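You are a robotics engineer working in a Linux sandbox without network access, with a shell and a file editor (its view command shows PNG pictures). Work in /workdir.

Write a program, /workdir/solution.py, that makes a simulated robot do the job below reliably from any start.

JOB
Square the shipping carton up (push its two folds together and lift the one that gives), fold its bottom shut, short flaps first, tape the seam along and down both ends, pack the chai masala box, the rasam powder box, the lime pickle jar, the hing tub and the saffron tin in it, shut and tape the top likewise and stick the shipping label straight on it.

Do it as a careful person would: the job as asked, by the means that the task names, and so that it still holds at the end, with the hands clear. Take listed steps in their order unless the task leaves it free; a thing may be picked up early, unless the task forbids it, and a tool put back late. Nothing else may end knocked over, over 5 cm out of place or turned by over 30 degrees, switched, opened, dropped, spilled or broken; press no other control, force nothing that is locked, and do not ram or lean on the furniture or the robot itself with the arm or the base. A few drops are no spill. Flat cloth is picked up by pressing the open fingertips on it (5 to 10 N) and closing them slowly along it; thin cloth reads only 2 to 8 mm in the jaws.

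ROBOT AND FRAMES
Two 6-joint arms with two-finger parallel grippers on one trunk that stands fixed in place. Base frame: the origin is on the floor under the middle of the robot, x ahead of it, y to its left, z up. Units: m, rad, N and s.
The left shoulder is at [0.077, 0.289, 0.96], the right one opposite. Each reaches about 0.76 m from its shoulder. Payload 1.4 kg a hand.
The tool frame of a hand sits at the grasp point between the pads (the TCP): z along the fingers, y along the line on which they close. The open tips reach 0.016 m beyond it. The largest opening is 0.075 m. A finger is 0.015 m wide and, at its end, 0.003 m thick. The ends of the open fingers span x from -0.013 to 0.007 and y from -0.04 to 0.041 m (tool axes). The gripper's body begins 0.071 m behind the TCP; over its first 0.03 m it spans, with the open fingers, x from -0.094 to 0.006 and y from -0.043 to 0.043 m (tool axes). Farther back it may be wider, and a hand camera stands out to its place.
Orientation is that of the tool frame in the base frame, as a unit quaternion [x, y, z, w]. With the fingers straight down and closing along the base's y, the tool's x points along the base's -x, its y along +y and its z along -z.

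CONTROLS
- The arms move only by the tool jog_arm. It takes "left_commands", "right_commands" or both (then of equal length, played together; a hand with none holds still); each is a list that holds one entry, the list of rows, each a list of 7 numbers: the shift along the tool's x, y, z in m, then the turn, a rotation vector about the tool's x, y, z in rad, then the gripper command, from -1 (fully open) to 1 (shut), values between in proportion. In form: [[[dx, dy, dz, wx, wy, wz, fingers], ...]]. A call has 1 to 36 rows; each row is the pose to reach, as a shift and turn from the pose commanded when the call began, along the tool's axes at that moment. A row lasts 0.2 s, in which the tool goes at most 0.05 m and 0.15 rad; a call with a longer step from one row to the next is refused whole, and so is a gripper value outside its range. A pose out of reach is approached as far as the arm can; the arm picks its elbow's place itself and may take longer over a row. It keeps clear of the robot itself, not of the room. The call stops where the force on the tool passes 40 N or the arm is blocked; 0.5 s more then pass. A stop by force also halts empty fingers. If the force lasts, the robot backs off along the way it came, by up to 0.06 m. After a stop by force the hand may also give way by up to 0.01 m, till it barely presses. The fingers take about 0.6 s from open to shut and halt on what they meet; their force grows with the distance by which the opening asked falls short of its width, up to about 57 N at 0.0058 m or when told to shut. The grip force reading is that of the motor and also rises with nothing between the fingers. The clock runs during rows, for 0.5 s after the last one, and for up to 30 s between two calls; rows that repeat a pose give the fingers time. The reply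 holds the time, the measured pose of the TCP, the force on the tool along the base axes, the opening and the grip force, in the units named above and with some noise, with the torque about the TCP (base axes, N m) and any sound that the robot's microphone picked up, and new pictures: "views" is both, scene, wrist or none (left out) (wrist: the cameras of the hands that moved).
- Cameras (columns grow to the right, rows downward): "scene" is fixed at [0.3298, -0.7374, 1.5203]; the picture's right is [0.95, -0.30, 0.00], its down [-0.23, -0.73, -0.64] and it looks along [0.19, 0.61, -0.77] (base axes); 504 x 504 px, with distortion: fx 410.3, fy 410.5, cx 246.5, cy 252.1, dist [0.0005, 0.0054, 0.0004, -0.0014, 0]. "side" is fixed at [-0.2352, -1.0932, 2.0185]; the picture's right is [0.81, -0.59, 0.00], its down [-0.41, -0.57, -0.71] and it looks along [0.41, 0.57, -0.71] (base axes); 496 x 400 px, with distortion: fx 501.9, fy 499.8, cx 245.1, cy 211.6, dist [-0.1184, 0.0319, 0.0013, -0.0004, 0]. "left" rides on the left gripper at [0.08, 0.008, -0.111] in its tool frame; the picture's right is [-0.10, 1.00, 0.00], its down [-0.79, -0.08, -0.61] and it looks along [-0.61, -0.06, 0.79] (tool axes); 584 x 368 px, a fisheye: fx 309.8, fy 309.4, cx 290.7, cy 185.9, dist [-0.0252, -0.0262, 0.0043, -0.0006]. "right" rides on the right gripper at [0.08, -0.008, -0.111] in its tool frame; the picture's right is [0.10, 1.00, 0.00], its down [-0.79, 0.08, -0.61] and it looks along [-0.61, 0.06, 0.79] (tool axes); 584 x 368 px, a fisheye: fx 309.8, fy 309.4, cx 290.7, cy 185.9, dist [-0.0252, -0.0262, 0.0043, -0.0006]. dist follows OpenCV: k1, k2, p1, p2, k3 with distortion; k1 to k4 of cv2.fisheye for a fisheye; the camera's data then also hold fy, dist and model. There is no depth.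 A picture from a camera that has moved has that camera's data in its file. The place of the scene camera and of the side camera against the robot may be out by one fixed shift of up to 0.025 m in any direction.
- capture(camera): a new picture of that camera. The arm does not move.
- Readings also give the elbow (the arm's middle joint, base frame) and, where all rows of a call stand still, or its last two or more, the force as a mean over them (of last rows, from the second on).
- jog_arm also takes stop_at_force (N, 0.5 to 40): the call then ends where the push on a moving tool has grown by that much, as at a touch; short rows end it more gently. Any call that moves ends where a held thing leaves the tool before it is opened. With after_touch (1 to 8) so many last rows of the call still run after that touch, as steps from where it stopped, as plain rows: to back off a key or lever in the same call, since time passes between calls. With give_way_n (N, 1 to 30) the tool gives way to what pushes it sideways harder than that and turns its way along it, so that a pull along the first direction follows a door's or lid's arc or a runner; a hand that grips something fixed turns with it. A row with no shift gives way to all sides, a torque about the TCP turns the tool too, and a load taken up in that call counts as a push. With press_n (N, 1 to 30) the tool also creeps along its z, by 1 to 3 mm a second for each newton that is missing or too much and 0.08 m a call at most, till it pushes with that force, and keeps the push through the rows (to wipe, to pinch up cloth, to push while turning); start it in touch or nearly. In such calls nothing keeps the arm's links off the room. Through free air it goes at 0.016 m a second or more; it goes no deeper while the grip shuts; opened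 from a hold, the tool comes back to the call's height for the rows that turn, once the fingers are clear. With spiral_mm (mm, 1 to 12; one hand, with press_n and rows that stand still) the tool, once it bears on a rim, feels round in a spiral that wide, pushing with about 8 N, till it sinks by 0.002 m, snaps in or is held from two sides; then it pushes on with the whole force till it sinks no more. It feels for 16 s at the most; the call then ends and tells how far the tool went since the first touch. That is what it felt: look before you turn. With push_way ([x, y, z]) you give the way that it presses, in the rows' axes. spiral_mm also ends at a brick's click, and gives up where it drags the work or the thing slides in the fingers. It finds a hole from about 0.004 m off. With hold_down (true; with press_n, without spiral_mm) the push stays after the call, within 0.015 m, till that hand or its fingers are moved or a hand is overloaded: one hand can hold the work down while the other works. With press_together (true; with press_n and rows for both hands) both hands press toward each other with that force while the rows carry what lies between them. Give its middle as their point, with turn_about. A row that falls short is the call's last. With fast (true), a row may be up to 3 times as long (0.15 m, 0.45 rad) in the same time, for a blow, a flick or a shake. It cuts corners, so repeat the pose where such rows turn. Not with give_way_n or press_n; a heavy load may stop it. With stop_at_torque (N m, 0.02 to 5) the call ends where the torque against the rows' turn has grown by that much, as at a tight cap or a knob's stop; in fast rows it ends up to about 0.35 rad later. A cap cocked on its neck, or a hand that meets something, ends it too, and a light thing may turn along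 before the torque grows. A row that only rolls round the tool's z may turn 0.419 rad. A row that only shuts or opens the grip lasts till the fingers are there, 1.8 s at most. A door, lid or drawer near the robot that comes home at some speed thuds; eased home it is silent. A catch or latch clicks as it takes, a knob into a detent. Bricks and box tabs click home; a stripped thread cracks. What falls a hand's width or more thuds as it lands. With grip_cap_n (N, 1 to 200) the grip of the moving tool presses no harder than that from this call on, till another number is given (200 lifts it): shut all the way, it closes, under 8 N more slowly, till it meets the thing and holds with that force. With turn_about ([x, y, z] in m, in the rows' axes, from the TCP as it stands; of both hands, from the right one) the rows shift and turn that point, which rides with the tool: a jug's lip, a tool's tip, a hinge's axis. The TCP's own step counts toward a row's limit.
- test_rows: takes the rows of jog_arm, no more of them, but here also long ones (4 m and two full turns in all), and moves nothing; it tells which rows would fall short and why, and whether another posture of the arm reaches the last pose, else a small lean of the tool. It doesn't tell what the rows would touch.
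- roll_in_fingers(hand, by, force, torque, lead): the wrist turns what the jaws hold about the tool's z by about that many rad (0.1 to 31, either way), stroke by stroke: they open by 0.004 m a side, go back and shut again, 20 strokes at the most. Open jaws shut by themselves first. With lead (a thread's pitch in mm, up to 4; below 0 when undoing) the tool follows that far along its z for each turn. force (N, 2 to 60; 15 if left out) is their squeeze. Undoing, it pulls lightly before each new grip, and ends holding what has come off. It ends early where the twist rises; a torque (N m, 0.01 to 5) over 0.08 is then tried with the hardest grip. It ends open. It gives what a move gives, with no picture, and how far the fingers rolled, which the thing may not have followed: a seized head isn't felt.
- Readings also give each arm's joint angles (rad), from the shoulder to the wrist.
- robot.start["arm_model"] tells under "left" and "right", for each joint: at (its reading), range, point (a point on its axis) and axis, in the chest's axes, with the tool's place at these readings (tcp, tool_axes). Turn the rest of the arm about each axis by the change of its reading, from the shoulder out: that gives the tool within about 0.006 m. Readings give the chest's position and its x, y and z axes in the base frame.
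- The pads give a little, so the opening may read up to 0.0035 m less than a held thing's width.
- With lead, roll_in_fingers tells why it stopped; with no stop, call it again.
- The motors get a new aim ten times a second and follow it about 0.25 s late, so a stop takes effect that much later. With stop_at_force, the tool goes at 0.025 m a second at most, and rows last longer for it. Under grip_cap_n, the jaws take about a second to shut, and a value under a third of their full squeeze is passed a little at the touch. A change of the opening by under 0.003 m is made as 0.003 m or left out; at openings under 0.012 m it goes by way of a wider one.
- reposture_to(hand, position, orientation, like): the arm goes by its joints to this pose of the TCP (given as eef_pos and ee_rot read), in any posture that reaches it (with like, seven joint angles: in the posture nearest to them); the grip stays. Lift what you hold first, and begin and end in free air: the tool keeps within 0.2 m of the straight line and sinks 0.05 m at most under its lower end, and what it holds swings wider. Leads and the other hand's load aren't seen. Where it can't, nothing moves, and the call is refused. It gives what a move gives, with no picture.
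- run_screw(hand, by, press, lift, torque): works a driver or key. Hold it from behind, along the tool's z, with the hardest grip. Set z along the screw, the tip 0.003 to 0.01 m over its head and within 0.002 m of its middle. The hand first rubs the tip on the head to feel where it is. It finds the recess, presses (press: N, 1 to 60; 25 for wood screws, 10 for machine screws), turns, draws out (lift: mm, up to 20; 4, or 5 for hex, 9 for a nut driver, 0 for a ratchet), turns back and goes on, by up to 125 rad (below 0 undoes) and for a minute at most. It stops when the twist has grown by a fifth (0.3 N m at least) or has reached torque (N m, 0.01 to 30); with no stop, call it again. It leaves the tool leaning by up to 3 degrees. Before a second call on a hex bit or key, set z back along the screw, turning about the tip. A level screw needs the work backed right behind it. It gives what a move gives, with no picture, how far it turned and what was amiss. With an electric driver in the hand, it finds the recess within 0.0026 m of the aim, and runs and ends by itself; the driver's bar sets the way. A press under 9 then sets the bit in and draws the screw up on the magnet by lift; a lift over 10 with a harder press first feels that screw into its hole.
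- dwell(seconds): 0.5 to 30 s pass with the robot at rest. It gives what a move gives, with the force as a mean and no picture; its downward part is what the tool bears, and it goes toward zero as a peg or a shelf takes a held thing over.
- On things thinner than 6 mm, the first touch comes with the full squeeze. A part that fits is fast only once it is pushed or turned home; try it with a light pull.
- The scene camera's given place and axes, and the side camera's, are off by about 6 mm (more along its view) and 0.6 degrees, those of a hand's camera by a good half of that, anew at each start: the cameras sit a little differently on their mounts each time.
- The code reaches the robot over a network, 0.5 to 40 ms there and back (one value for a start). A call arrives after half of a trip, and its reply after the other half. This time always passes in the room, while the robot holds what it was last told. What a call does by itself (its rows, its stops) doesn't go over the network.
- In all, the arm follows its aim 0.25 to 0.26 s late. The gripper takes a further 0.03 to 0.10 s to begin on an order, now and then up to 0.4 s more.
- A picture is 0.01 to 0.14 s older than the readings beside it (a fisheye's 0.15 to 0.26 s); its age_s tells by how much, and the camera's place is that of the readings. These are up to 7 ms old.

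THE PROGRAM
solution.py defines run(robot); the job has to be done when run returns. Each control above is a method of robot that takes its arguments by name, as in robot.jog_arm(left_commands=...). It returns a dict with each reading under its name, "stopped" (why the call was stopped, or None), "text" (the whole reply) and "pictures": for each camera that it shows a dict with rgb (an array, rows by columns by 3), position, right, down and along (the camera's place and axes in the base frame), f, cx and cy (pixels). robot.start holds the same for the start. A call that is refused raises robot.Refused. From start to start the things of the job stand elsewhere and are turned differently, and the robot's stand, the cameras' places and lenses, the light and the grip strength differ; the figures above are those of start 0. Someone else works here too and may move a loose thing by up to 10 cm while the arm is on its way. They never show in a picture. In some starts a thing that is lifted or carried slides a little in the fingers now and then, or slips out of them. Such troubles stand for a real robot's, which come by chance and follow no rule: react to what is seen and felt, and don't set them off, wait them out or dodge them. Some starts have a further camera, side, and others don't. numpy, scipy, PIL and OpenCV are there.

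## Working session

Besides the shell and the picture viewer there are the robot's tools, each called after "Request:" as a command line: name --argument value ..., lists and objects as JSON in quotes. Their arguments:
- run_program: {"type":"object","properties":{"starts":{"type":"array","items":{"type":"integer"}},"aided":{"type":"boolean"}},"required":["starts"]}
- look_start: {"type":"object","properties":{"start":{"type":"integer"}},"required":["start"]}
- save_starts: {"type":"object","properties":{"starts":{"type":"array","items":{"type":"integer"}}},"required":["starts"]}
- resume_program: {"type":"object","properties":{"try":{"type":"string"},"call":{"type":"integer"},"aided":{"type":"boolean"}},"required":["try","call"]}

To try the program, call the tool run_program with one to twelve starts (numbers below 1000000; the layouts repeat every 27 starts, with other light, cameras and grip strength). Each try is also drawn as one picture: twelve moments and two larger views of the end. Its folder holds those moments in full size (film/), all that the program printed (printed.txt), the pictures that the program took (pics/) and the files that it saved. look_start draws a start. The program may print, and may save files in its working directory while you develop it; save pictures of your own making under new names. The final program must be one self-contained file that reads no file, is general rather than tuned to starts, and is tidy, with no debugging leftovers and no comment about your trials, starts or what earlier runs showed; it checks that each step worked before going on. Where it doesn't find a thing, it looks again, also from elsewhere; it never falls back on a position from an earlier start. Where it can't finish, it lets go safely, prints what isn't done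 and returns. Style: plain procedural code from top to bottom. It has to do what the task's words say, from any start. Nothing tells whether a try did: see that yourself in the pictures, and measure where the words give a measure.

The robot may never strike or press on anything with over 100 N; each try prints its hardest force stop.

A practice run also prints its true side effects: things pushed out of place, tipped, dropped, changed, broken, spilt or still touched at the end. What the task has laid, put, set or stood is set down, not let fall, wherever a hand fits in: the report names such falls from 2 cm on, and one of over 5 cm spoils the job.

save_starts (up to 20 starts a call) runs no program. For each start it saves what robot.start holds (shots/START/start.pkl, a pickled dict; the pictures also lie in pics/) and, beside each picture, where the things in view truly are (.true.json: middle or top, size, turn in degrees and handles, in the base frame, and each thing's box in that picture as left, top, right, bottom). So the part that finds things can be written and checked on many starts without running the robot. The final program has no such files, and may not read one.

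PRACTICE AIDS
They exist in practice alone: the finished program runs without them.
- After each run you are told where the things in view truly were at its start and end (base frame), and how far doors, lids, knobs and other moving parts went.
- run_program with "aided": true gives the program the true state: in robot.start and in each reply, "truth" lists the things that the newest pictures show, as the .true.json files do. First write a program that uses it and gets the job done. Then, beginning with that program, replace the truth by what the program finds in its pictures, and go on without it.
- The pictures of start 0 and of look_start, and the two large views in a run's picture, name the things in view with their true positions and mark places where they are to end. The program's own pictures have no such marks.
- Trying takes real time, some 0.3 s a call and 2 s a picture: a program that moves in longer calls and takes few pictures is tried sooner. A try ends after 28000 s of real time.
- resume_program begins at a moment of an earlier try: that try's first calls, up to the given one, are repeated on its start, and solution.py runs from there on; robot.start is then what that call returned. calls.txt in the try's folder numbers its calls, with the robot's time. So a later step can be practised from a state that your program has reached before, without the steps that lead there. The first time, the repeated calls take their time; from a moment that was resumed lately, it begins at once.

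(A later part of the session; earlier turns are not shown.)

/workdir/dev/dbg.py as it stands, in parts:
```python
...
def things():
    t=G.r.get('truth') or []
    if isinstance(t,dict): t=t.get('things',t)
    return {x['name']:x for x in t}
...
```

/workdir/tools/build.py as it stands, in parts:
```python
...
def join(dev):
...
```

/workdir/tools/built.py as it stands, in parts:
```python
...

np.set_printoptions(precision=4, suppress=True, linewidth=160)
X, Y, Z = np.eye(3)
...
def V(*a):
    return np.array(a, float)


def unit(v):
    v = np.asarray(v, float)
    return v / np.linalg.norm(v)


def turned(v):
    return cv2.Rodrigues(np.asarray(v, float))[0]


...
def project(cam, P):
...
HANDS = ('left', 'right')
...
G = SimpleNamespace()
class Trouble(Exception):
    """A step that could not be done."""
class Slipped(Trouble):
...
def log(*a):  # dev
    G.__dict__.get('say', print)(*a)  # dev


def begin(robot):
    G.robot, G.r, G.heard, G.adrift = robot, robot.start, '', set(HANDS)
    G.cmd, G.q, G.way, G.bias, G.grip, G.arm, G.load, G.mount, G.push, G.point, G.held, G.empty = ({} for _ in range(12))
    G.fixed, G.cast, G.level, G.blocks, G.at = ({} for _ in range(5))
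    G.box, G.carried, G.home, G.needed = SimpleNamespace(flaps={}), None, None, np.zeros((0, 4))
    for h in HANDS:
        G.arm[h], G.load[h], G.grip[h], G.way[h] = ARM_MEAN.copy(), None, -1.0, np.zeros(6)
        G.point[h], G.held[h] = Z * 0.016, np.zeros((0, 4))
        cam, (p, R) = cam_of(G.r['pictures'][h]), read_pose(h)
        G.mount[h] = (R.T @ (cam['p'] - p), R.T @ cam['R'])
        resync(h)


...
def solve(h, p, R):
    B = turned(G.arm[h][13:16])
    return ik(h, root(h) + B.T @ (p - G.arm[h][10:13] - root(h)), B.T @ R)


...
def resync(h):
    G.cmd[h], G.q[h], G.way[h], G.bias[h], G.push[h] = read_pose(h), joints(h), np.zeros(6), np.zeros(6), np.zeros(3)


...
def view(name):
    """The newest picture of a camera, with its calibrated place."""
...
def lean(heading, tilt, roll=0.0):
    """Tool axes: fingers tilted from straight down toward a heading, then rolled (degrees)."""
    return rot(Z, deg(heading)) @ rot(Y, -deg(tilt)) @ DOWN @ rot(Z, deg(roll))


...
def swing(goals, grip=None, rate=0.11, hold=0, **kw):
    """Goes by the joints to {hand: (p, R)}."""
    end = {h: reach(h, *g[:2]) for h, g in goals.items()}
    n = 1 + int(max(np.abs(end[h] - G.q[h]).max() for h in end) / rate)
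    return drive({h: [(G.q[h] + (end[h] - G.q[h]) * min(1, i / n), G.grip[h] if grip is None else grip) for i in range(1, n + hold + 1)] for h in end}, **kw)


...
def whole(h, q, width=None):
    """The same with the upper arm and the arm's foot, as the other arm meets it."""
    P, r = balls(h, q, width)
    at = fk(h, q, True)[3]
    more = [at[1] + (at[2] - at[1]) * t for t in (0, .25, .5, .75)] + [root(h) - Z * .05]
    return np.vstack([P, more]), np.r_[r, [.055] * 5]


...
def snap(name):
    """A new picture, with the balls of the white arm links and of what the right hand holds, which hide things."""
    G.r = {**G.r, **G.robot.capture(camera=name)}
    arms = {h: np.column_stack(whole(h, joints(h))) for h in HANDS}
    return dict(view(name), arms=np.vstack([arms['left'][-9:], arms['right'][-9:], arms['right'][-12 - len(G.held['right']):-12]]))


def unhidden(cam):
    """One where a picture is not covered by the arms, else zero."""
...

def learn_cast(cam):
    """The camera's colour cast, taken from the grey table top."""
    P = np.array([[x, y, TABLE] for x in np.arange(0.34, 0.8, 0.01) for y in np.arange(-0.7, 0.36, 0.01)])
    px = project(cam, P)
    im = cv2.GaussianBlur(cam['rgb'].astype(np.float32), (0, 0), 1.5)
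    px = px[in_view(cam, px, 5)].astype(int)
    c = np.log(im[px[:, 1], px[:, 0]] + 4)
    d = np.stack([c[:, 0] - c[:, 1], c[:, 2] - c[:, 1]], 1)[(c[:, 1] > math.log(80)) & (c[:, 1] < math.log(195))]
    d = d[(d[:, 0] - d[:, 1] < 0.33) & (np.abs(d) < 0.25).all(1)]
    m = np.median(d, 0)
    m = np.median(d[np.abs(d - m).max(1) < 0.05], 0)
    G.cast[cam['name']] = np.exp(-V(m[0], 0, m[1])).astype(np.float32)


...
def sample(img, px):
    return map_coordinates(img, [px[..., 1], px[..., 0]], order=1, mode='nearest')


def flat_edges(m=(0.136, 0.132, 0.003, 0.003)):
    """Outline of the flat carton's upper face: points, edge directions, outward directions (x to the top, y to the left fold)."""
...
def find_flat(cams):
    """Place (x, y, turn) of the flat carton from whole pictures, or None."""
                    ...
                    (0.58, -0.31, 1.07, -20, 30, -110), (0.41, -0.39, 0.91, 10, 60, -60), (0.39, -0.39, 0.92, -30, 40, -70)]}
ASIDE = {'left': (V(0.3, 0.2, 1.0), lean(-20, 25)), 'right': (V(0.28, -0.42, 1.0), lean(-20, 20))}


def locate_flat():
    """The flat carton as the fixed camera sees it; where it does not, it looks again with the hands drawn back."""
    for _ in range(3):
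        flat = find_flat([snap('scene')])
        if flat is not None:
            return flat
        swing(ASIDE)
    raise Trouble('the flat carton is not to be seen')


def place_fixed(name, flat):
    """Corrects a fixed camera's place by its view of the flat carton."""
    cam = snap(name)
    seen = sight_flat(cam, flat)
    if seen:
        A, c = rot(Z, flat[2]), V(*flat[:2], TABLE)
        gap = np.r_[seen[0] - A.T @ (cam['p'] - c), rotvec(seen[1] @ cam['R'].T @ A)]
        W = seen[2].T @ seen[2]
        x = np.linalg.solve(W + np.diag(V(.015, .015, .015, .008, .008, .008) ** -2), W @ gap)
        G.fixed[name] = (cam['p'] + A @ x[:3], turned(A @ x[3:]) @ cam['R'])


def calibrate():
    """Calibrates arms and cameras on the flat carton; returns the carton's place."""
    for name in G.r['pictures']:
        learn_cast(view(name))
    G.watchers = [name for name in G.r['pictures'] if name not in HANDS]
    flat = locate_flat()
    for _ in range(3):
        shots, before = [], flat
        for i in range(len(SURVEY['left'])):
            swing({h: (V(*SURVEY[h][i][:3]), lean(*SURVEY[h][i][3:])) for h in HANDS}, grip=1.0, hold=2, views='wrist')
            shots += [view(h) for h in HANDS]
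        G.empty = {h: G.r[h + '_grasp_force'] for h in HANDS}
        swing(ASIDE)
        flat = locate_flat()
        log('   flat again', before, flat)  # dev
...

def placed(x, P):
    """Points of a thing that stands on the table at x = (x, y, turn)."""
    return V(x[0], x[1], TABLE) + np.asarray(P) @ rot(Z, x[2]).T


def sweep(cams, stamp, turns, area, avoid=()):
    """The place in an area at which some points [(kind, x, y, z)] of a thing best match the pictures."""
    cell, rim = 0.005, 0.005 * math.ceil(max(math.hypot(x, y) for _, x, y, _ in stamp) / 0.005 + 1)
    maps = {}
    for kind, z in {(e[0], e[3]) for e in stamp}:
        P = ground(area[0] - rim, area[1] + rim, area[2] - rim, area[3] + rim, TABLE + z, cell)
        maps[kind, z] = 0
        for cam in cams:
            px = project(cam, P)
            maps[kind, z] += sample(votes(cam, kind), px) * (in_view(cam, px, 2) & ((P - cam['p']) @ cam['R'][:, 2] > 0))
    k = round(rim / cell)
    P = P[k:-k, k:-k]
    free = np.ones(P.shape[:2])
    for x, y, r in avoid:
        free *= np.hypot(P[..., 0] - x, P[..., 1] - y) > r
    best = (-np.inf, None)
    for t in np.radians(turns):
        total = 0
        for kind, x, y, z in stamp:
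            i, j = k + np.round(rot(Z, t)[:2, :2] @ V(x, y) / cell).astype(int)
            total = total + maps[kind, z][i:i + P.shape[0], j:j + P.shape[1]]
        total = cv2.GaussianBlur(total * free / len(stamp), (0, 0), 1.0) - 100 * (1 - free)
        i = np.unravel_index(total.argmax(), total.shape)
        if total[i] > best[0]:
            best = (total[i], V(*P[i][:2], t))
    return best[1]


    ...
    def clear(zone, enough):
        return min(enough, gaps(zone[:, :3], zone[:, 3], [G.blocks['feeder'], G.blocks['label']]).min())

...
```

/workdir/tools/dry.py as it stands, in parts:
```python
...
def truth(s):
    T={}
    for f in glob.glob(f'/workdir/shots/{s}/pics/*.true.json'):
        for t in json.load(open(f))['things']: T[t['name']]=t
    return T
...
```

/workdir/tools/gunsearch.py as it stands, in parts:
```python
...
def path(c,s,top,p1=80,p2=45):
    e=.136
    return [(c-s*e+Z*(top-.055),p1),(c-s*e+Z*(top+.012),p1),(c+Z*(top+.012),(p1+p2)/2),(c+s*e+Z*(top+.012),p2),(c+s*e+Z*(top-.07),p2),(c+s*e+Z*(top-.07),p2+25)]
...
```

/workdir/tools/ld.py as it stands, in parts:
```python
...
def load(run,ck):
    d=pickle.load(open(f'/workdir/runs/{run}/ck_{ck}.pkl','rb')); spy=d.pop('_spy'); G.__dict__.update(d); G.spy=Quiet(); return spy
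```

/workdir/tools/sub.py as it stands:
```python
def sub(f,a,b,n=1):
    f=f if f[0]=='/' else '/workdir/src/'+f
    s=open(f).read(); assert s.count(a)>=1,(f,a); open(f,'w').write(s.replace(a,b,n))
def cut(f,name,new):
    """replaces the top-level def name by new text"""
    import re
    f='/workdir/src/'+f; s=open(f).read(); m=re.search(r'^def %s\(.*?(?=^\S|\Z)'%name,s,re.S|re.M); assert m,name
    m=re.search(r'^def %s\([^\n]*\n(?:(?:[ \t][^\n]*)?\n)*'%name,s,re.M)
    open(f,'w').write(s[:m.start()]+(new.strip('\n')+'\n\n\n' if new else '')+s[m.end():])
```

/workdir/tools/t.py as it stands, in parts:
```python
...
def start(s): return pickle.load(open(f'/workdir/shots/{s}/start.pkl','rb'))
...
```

```bash
cd /workdir; cat tools/build.py tools/sub.py tools/ld.py tools/dry.py tools/lg.sh; cat /tmp/g.py
```

```text
#!/usr/bin/env python
"""build.py final | build.py 'devrun args'  -> solution.py ; always writes tools/built.py (dev, importable)"""
import sys,re
ORDER='geo motion space vision calib things carton scene handling erect fold seal pack job'.split()
def join(dev):
    imports,body=[],[]
    for m in ORDER+['harness']*dev:
        out=[]
        for l in open(f'/workdir/src/{m}.py').read().split('\n'):
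            if re.match(r'from (%s) import \*'%'|'.join(ORDER),l): continue
            if re.match(r'(import|from) \S+',l): imports.append(l); continue
            if l.rstrip().endswith('# dev') and not dev: continue
            out.append(l)
        body.append('\n'.join(out).strip('\n'))
    std=sorted({l for l in imports if re.match(r'(import|from) (math|re|types|itertools|pickle)',l)},key=lambda l:(l[0]=='f',l)); rest=sorted(set(imports)-set(std),key=lambda l:(l[0]=='f',l))
    head=open('/workdir/src/head.txt').read()
    return re.sub(r'\n{4,}','\n\n\n',head+'\n'.join(std)+'\n\n'+'\n'.join(rest)+'\n\n'+'\n\n\n'.join(body)+'\n')
open('/workdir/tools/built.py','w').write(join(True))
if len(sys.argv)>1:
    open('/workdir/solution.py','w').write(join(False) if sys.argv[1]=='final' else join(True)+(open(sys.argv[2]).read() if len(sys.argv)>2 else '')+f'\ndef run(robot):\n    devrun(robot,{sys.argv[1]})\n')
def sub(f,a,b,n=1):
    f=f if f[0]=='/' else '/workdir/src/'+f
    s=open(f).read(); assert s.count(a)>=1,(f,a); open(f,'w').write(s.replace(a,b,n))
def cut(f,name,new):
    """replaces the top-level def name by new text"""
    import re
    f='/workdir/src/'+f; s=open(f).read(); m=re.search(r'^def %s\(.*?(?=^\S|\Z)'%name,s,re.S|re.M); assert m,name
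    m=re.search(r'^def %s\([^\n]*\n(?:(?:[ \t][^\n]*)?\n)*'%name,s,re.M)
    open(f,'w').write(s[:m.start()]+(new.strip('\n')+'\n\n\n' if new else '')+s[m.end():])
import sys,pickle,glob
sys.path.insert(0,'/workdir/tools')
import built
from built import *
class Quiet:
    def __getattr__(s,n): return lambda *a,**k: None
def load(run,ck):
    d=pickle.load(open(f'/workdir/runs/{run}/ck_{ck}.pkl','rb')); spy=d.pop('_spy'); G.__dict__.update(d); G.spy=Quiet(); return spy
"""Kinematic dry run over layouts: dry.py [layouts]; reports the least joint margin and room per stage."""
import sys,os,json,glob,inspect; sys.path.insert(0,'/workdir/tools')
import built as B
from built import *
def truth(s):
    T={}
    for f in glob.glob(f'/workdir/shots/{s}/pics/*.true.json'):
        for t in json.load(open(f))['things']: T[t['name']]=t
    return T
class Quiet:
    def __getattr__(s,n): return lambda *a,**k: None
def dry(s,verbose=False,last=99):
    T=truth(s); st=pickle.load(open(f'/workdir/shots/{s}/start.pkl','rb')); G.__dict__.clear(); begin(SimpleNamespace(start=st)); G.r=dict(G.r); G.spy=Quiet(); G.watchers=[]; out=[]; worst={}; rows=[0]
    G.say=lambda *a: (out.append(' '.join(map(str,a))) if verbose or 'route' in str(a[0]) and a[2]>.005 or 'clear' in a[0] else None)
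    b,l=T['shipping carton back wall'],T['shipping carton left wall']; u=unit((V(*l['centre'])-V(*b['centre']))*V(1,1,0)); flat=V(*(V(*b['centre'])+u*.085)[:2],math.atan2(u[1],u[0])-math.pi/2)
    def fdrive(track,again=0,**kw):
        who=[f.function for f in inspect.stack(0) if f.filename.endswith('built.py') and f.function not in('go','together','travel','fingers','settle','ease','rips','press','<genexpr>')][0]
        for h,tr in track.items():
            for e in tr[::2]+tr[-1:]:
                q=e[0]; G.grip[h]=e[1]; p,R=place_of(h,q); m=min((q-LIM[:,0]).min(),(LIM[:,1]-q).min(),q[2]-.24017); P,r=balls(h,q)
                near={n:gaps(P[22*(n in('table','feeder','label')):],r[22*(n in('table','feeder','label')):],[bl]).min() for n,bl in G.blocks.items() if n[:5] not in('wall ','flap ','carto') and not(n=='table' and len(G.held[h])) and not (who in('pick','put') and n==getattr(G,'cur',None)) and not(who in('take_gun','lay_gun') and n in('gun','handle'))}
                o=other(h); M=whole(o,track[o][min(len(track[o])-1,[id(x) for x in tr].index(id(e)))][0] if o in track else G.q[o]); near['mate']=(np.linalg.norm(P[:,None]-M[0],axis=2)-r[:,None]-M[1]).min()
                n=min(near,key=near.get); w=worst.setdefault((stage[0],who,h[0]),[9,9,'',''])
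                if m<w[0]: w[0]=m; w[3]=f'j{np.argmin(np.minimum(q-LIM[:,0]-V(0,0,.205,0,0,0),LIM[:,1]-q))+1}'+(f' {q.round(2)} {p.round(3)}' if 'Q' in os.environ else '')
                if near[n]<w[1]: w[1:3]=near[n],n
            G.q[h]=tr[-1][0]
        rows[0]+=len(tr)+2.5; G.heard+='rip'
        w=getattr(G,'want',.0215); G.r.update(left_width=w if who in('pick','put') else .003,right_width=.0215 if who=='take_gun' else .003,left_grasp_force=58,right_grasp_force=58)
        return True
    B.drive=fdrive; B.pose=aim; B.settle=lambda *a,**k:None; B.dwell=lambda t:None; B.snap=lambda n:None
    def cal():
        G.empty={h:45 for h in HANDS}; G.q={h:solve(h,*LOOKOUT[h])[0] for h in HANDS}; return flat
    B.calibrate=cal
    edge=EDGE.get(s%27,(.3,.4,-.76,.72))
    B.find_edge=lambda c,ax,lo,hi,al: edge[0] if ax==0 else edge[1] if lo>0 else edge[2]
    B.find_leaflet=lambda c: V(edge[3],-.22,0)
    def thing(c,n,*a):
        G.cur=n
        if n in G.at: return G.at[n]
        t=T.get({'gun':'red tape gun','label':'shipping label'}.get(n,n)) or dict(centre=(flat[0],flat[1]-.32),yaw=10)
        return V(*t['centre'][:2],deg(wrap(t['yaw']+90*(n=='label'))))
    B.fit_good=lambda c,n,x,t:x; B.recheck=lambda n:None; B.tape_seen=lambda w:np.ones(len(w),int); B.spot_thing=B.find_good=thing; B.find_label=lambda c,*a: G.at['label']; B.match=lambda c,sh,x,*a:(x,1,1)
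    def sflat(g):
        look(*HANDS); G.blocks['carton']=block((*g[:2],TABLE+.007),g[2],(.272,.41,.014)); return V(*g)
    def sbox(*hands,free=(),close=()):
        look(*hands); G.box.sure=1
        for k in free:
            if k in('far','near') : G.box.flaps[k]=90
        return set_box()
    B.see_flat=sflat; B.see_box=sbox; B.see_lying=lambda g:(look(*HANDS) and g,1)
    ocrack,opick=ORIG; B.crack=lambda *a: ocrack(*a) or True
    def fpick(name,choose):
        def ch(x):
            g=choose(x); G.cur=name
            if g: G.want=g[3]-.001
            return g
        return opick(name,ch)
    B.pick=fpick; stage=[0]
    def fplaces():
        OP()
        if 'WORK' in os.environ: G.work=V(*eval(os.environ['WORK']))
    B.choose_places=fplaces
    def freach(h,p,R):
        q=OR(h,p,R)
        if G.eased>EE:
            who=[f.function for f in inspect.stack(0) if f.filename.endswith('built.py') and f.function not in('go','together','travel','fingers','settle','ease','rips','press','<genexpr>','<dictcomp>')][0]
            k=f'{stage[0]}:{who}/{h[0]}'; eased[k]=max(eased.get(k,0),G.eased)
        return q
    B.roller_at=lambda box:(aim('right')[0]+aim('right')[1]@G.point['right']-box[0])@rot(Z,box[1])
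    B.reach=freach; eased={}
    try:
        for i,(n,f) in enumerate(STEPS[:last+1]): stage[0]=i; f()
    except Trouble as e: out.append(f'TROUBLE {e} '+str({n[:4]:G.at[n].round(2).tolist() for n in (*GOODS,'label')}))
    bad=[f'{k[0]}:{k[1]}/{k[2]}'+(f' m{v[0]:.2f}{v[3]}' if v[0]<MM else '')+(f' {v[2]}{v[1]*1e3:.0f}' if v[1]<GG else '') for k,v in worst.items() if v[0]<MM or v[1]<GG]
    print(s,vars(G).get('bench'),vars(G).get('work'),f'{rows[0]*.2:.0f}s','|',', '.join(bad),'| eased',' '.join(f'{k}={v}' for k,v in eased.items())); [print('     ',o) for o in out]
ORIG=(B.crack,B.pick); OP=B.choose_places; OR=B.reach; EE=int(os.environ.get('EE',2)); MM=float(os.environ.get('MM',.085)); GG=float(os.environ.get('GG',.002))
EDGE=pickle.load(open('/workdir/data/edges.pkl','rb')) if os.path.exists('/workdir/data/edges.pkl') else {}
if __name__=='__main__':
    for s in map(int,sys.argv[1:]): dry(s,'V' in os.environ,int(os.environ.get('LAST',99)))
#!/bin/bash
# lg.sh run [grep pattern]
for d in $(ls -d /workdir/runs/$1* | sort -t t -k3 -n); do echo "## $(basename $d)"; grep -E "${2:-.}" $d/log.txt | cut -c1-${W:-190}; done
import sys; sys.path.insert(0,'/workdir/tools')
from ld import *
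import built,pickle,glob,math
def kabsch(A,B):
    a,b=A.mean(0),B.mean(0); u,_,vt=np.linalg.svd((B-b).T@(A-a)); D=np.diag([1,1,np.linalg.det(u@vt)]); R=u@D@vt; return b-R@a,R
def shape_of(o,R):
    at=lambda P: o+P@R.T
    return {'tape red / drab paper': [at(drum(0.039,0.008,0.054,-0.024,0.024))],
            'red / drab paper tape': [at(drum(0.039,0.008,0.038,0.024,0.026))],
            'red / drab paper': [at(cuboid(-0.1535,-0.025,-0.029,-0.009,-0.016,0.016))]}
tiles=[]
for f in sorted(glob.glob('/workdir/runs/100_*/d_box_*.pkl')):
    d=pickle.load(open(f,'rb')); cams=d['cams']; G.cast,G.level=d['cast'],d['level']
    if len(cams[0]['arms'])<=18 or 'red tape gun' not in d['T'] or len(cams[0]['arms'])-18!=len(GUN_BALLS): continue
    o,R=kabsch(GUN_BALLS[:,:3],cams[0]['arms'][18:,:3])
    for c in cams: c['arms']=c['arms'][:18]
    def fr(x): return o+R@V(x[0],x[1],x[2]), R@turned(V(x[3],x[4],0))
    t=d['T']['red tape gun']; tf,fl=d['fr']; dd=(fl[2]-tf[2]+math.pi)%(2*math.pi)-math.pi
    c=V(*(fl[:2]+(rot(Z,dd)@V(t['centre'][0]-tf[0],t['centre'][1]-tf[1],0))[:2]),t['centre'][2])
    out=[]
    for cs in (cams,[c_ for c_ in cams if c_['name']!='side']):
        x,pure,full=match(cs,lambda x:shape_of(*fr(x)),np.zeros(5),(.005,.005,.005,.02,.04),.03)
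        o2,R2=fr(x); out.append(f"{((c-o2)@R*1e3).round()} tilt {math.degrees(math.acos(R2[2,2]))-t['tilt']:.1f} roller {((o2+R2@ROLLER-o-R@ROLLER)@R*1e3).round()} {pure:.2f}/{full:.2f}")
    print(f[14:26],f[-7:-4],round(math.degrees(d['best'][0]['psi'])),'true-model',((c-o)@R*1e3).round(),round(t['tilt']-math.degrees(math.acos(R[2,2]))),'|',' | '.join(out))
    if len(tiles)<24:
      for cam in cams[:2]:
        im=cv2.resize(cam['rgb'][...,::-1],None,fx=2,fy=2)
        for lumps in shape_of(o2,R2).values():
            for l in lumps: cv2.polylines(im,[cv2.convexHull((project(cam,l)*2+.5).astype(np.int32))],True,(0,255,0),1)
        m=(project(cam,o2+R2@V(.03,0,0))*2).astype(int); im=np.pad(im,((200,200),(200,200),(0,0))); tiles.append(im[m[1]+60:m[1]+340,m[0]+70:m[0]+330])
tiles=[t for t in tiles if t.shape==(280,260,3)][:24]
cv2.imwrite('/workdir/v/a.png',np.vstack([np.hstack(tiles[i:i+6]) for i in range(0,len(tiles)//6*6,6)]))
```

```bash
cd /workdir; cat > /tmp/e1.py <<'EOF'
import sys; sys.path.insert(0,'/workdir/tools')
from sub import *
# A: calibration
sub('calib.py',"""ASIDE = {'left': (V(0.3, 0.2, 1.0), lean(-20, 25)), 'right': (V(0.28, -0.42, 1.0), lean(-20, 20))}
""","""# Poses (place, heading, tilt) in which the hands wait while the fixed cameras look at it.
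ASIDE = {'left': [(0.3, 0.2, 1.0, -20, 25)],
         'right': [(0.28, -0.42, 1.0, -20, 20), (0.2, -0.2, 1.0, 30, 15), (0.2, -0.6, 0.98, -60, 20), (0.3, -0.68, 0.98, -55, 30), (0.6, -0.58, 1.0, -25, 45)]}
""")
cut('calib.py','locate_flat','''
def draw_back(flat):
    """Takes the hands to where they hide the least of the flat carton from the fixed cameras."""
    def shown(h, goal):
        arms = np.column_stack(whole(h, solve(h, *goal)[0])) + V(0, 0, 0, 0.01)
        return sum(sample(unhidden(dict(cam, arms=arms)), project(cam, placed(flat, flat_edges()[0]))).mean() * (2 if cam['name'] == 'scene' else 1) for cam in G.first)
    swing({h: max(((V(*e[:3]), lean(*e[3:])) for e in ASIDE[h]), key=lambda goal: shown(h, goal)) for h in HANDS})


def locate_flat():
    """The flat carton as the fixed camera sees it; where it does not, it looks again with the hands drawn back."""
    for y in (-0.15, -0.3, 0.0):
        flat = find_flat([snap('scene')])
        if flat is not None:
            return flat
        draw_back(V(0.5, y, 0))
    raise Trouble('the flat carton is not to be seen')
''')
sub('calib.py',"        swing(ASIDE)\n        flat = locate_flat()","        draw_back(flat)\n        flat = locate_flat()")
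sub('calib.py',"    flat = locate_flat()\n    for _ in range(3):","    G.first = [view(name) for name in G.watchers]\n    flat = locate_flat()\n    for _ in range(3):")
sub('calib.py',"""        G.fixed[name] = (cam['p'] + A @ x[:3], turned(A @ x[3:]) @ cam['R'])""","""        log('   fixed', name, (A @ x[:3] * 1000).round(), np.degrees(x[3:]).round(1))  # dev
        if np.linalg.norm(x[:3]) < 0.055:
            G.fixed[name] = (cam['p'] + A @ x[:3], turned(A @ x[3:]) @ cam['R'])""")
s=open('/workdir/src/things.py').read(); i=s.index('def placed('); j=s.index('def sweep(')
blk=s[i:j]; open('/workdir/src/things.py','w').write(s[:i]+s[j:])
sub('vision.py','def learn_cast(',blk+'def learn_cast(')
# B: stops
sub('motion.py',"""            for h in HANDS:
                resync(h)
            if holding:""","""            for h in HANDS:
                resync(h)
                G.adrift.add(h)
            if holding:""")
sub('geo.py',"np.set_printoptions(precision=4, suppress=True, linewidth=160)","np.set_printoptions(precision=4, suppress=True, linewidth=160)  # dev")
EOF
python3 /tmp/e1.py; python3 tools/build.py; grep -n "rays(\|on_plane(\|dwell(" src/*.py | grep -v "^src/geo"
cat > /tmp/a.py <<'EOF'
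import sys,os,json,glob,pickle; sys.path.insert(0,'/workdir/tools')
import built as B
from built import *
from dry import truth,Quiet
for s in sorted(map(int,os.listdir('/workdir/shots'))):
    T=truth(s); st=pickle.load(open(f'/workdir/shots/{s}/start.pkl','rb')); G.__dict__.clear(); begin(SimpleNamespace(start=st))
    b,l=T['shipping carton back wall'],T['shipping carton left wall']; u=unit((V(*l['centre'])-V(*b['centre']))*V(1,1,0)); flat=V(*(V(*b['centre'])+u*.085)[:2],math.atan2(u[1],u[0])-math.pi/2)
    cams=[view(n) for n in st['pictures'] if n not in HANDS]
    def shown(h,e,cam):
        arms=np.column_stack(whole(h,solve(h,V(*e[:3]),lean(*e[3:]))[0]))+V(0,0,0,.01)
        return sample(unhidden(dict(cam,arms=arms)),project(cam,placed(flat,flat_edges()[0]))).mean()
    print(s,cams[0]['name'],cams[0]['p'].round(2),' '.join('/'.join(f"{shown(h,e,c)*100:.0f}" for c in cams) for h in HANDS for e in ASIDE[h]))
for h in HANDS:
    print([ (solve(h,V(*e[:3]),lean(*e[3:]))[0].round(2),round(solve(h,V(*e[:3]),lean(*e[3:]))[1],2)) for e in ASIDE[h]])
EOF
python3 /tmp/a.py
```

```text
src/carton.py:100:    P = G.box.c + np.stack(np.broadcast_arrays(V(-0.045, -0.012, 0.012, 0.045)[:, None], u, 0.002 - np.abs(way - u)), -1) @ A.T
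src/motion.py:269:def dwell(t):
src/motion.py:270:    G.r = G.robot.dwell(seconds=t)
0 scene [ 0.33 -0.74  1.52] 100/100 96/55 100/100 100/57 100/48 25/45
1 scene [ 0.19 -0.69  1.52] 100/100 65/100 100/100 100/100 82/100 30/72
2 scene [ 0.22 -0.54  1.61] 100/100 77/100 100/100 100/100 100/100 60/100
3 scene [ 0.37 -0.86  1.37] 100/100 100/74 100/100 100/70 86/59 86/68
4 scene [ 0.41 -0.7   1.55] 100/100 100/100 100/100 100/100 100/100 43/65
5 scene [ 0.25 -0.57  1.62] 100/100 74/69 100/100 100/99 100/76 57/58
6 scene [ 0.26 -1.05  1.64] 100/100 83/83 100/100 100/95 66/64 49/53
7 scene [-0.04 -0.69  1.43] 100/100 57/100 100/100 21/100 32/100 55/68
8 scene [ 0.52 -0.57  1.6 ] 100/100 100/67 100/100 100/33 100/69 79/52
9 scene [ 0.09 -1.01  1.67] 100/100 73/100 100/100 67/100 39/100 61/60
10 scene [ 0.38 -0.83  1.4 ] 100/100 100/100 100/100 100/100 95/100 71/100
11 scene [ 0.25 -0.78  1.46] 100/100 69/88 100/100 96/61 61/77 55/80
12 scene [ 0.22 -0.7   1.46] 100/100 48/100 100/100 100/100 87/100 7/100
13 scene [ 0.34 -0.63  1.5 ] 100/100 83/100 100/100 100/100 100/100 54/58
14 scene [ 0.38 -0.57  1.6 ] 100/100 100/69 100/95 100/100 100/96 69/63
15 scene [ 0.14 -0.89  1.75] 100/100 67/100 100/100 100/100 79/100 52/75
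16 scene [ 0.21 -0.72  1.53] 100/100 49/100 100/100 83/100 61/100 39/61
17 scene [-0.36 -1.25  1.68] 100/100 89/82 100/100 65/100 67/85 73/61
18 scene [-0.04 -0.94  1.66] 100/100 58/100 100/100 52/100 21/100 49/65
19 scene [ 0.26 -0.75  1.5 ] 100/100 68/71 100/100 100/96 89/58 29/52
20 scene [ 0.12 -0.68  1.51] 100/100 43/100 100/100 66/100 44/100 35/100
21 scene [ 0.79 -0.58  1.52] 100/100 100/62 100/87 100/88 100/79 100/64
22 scene [ 0.39 -0.67  1.61] 100/100 100/100 100/100 100/100 100/100 46/62
23 scene [ 0.17 -0.53  1.62] 100/100 68/72 100/100 100/87 100/74 54/68
24 scene [ 0.14 -0.88  1.76] 100/100 64/100 100/100 71/100 58/100 54/68
25 scene [ 0.38 -0.6   1.65] 100/100 100/84 100/100 100/45 100/51 60/81
26 scene [ 0.41 -0.77  1.43] 100/100 100/67 100/100 100/61 100/47 29/52
27 scene [ 0.42 -0.79  1.47] 100/100 100/69 100/100 100/65 100/48 30/55
28 scene [ 0.32 -0.62  1.62] 100/100 100/100 100/100 100/100 100/100 55/76
29 scene [-0.12 -1.19  1.94] 100/100 59/100 100/100 62/100 48/100 47/100
30 scene [ 0.12 -1.    1.7 ] 100/100 68/75 100/100 64/67 46/56 55/59
31 scene [ 0.05 -1.    2.24] 100/100 70/100 100/100 98/100 87/100 67/100
32 scene [ 0.28 -0.7   1.5 ] 100/100 65/58 100/88 100/46 100/41 46/68
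33 scene [ 0.39 -0.81  1.41] 100/100 100/100 100/100 100/100 100/100 40/65
34 scene [ 0.13 -1.05  1.7 ] 100/100 73/100 100/100 71/100 42/100 62/65
35 scene [ 0.63 -0.85  1.81] 100/100 100/0 100/82 100/86 100/61 57/55
36 scene [ 0.18 -0.64  1.57] 100/100 62/100 100/100 100/100 75/100 46/63
37 scene [ 0.18 -0.81  1.37] 100/100 70/93 100/100 61/71 2/66 94/100
38 scene [ 0.21 -0.78  1.44] 100/100 68/65 100/100 81/32 38/35 59/57
39 scene [ 0.2  -0.74  1.39] 100/100 45/100 100/100 79/100 44/100 34/100
40 scene [ 0.4  -0.73  1.37] 100/100 100/64 100/100 100/54 100/59 27/38
41 scene [ 0.07 -0.9   1.68] 100/100 56/100 100/100 82/100 57/100 30/95
42 scene [ 0.42 -0.56  1.64] 100/100 100/73 100/98 100/100 100/93 73/64
43 scene [ 0.28 -0.63  1.62] 100/100 60/50 99/85 100/54 98/64 60/74
44 scene [ 0.09 -1.05  1.57] 100/100 73/100 100/100 67/100 35/100 70/74
45 scene [ 0.38 -0.77  1.48] 100/100 100/60 100/100 100/59 100/49 31/49
46 scene [ 0.26 -0.78  1.47] 100/100 71/74 100/100 100/81 80/52 36/56
47 scene [ 0.17 -0.72  1.49] 100/100 49/64 100/100 88/67 54/50 34/48
48 scene [ 0.19 -0.64  1.52] 100/100 61/100 100/100 100/100 83/100 55/100
49 scene [ 0.34 -0.71  1.57] 100/100 96/100 100/100 100/100 100/100 49/66
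50 scene [ 0.26 -0.75  1.46] 100/100 78/68 100/100 100/40 82/34 39/49
51 scene [ 0.15 -0.61  1.53] 100/100 42/100 93/100 76/100 62/100 62/100
52 scene [ 0.26 -0.67  1.57] 100/100 76/100 100/100 100/100 100/100 48/64Traceback (most recent call last):
  File "/tmp/a.py", line 7, in <module>
    b,l=T['shipping carton back wall'],T['shipping carton left wall']; u=unit((V(*l['centre'])-V(*b['centre']))*V(1,1,0)); flat=V(*(V(*b['centre'])+u*.085)[:2],math.atan2(u[1],u[0])-math.pi/2)
        ~^^^^^^^^^^^^^^^^^^^^^^^^^^^^^
KeyError: 'shipping carton back wall'
```

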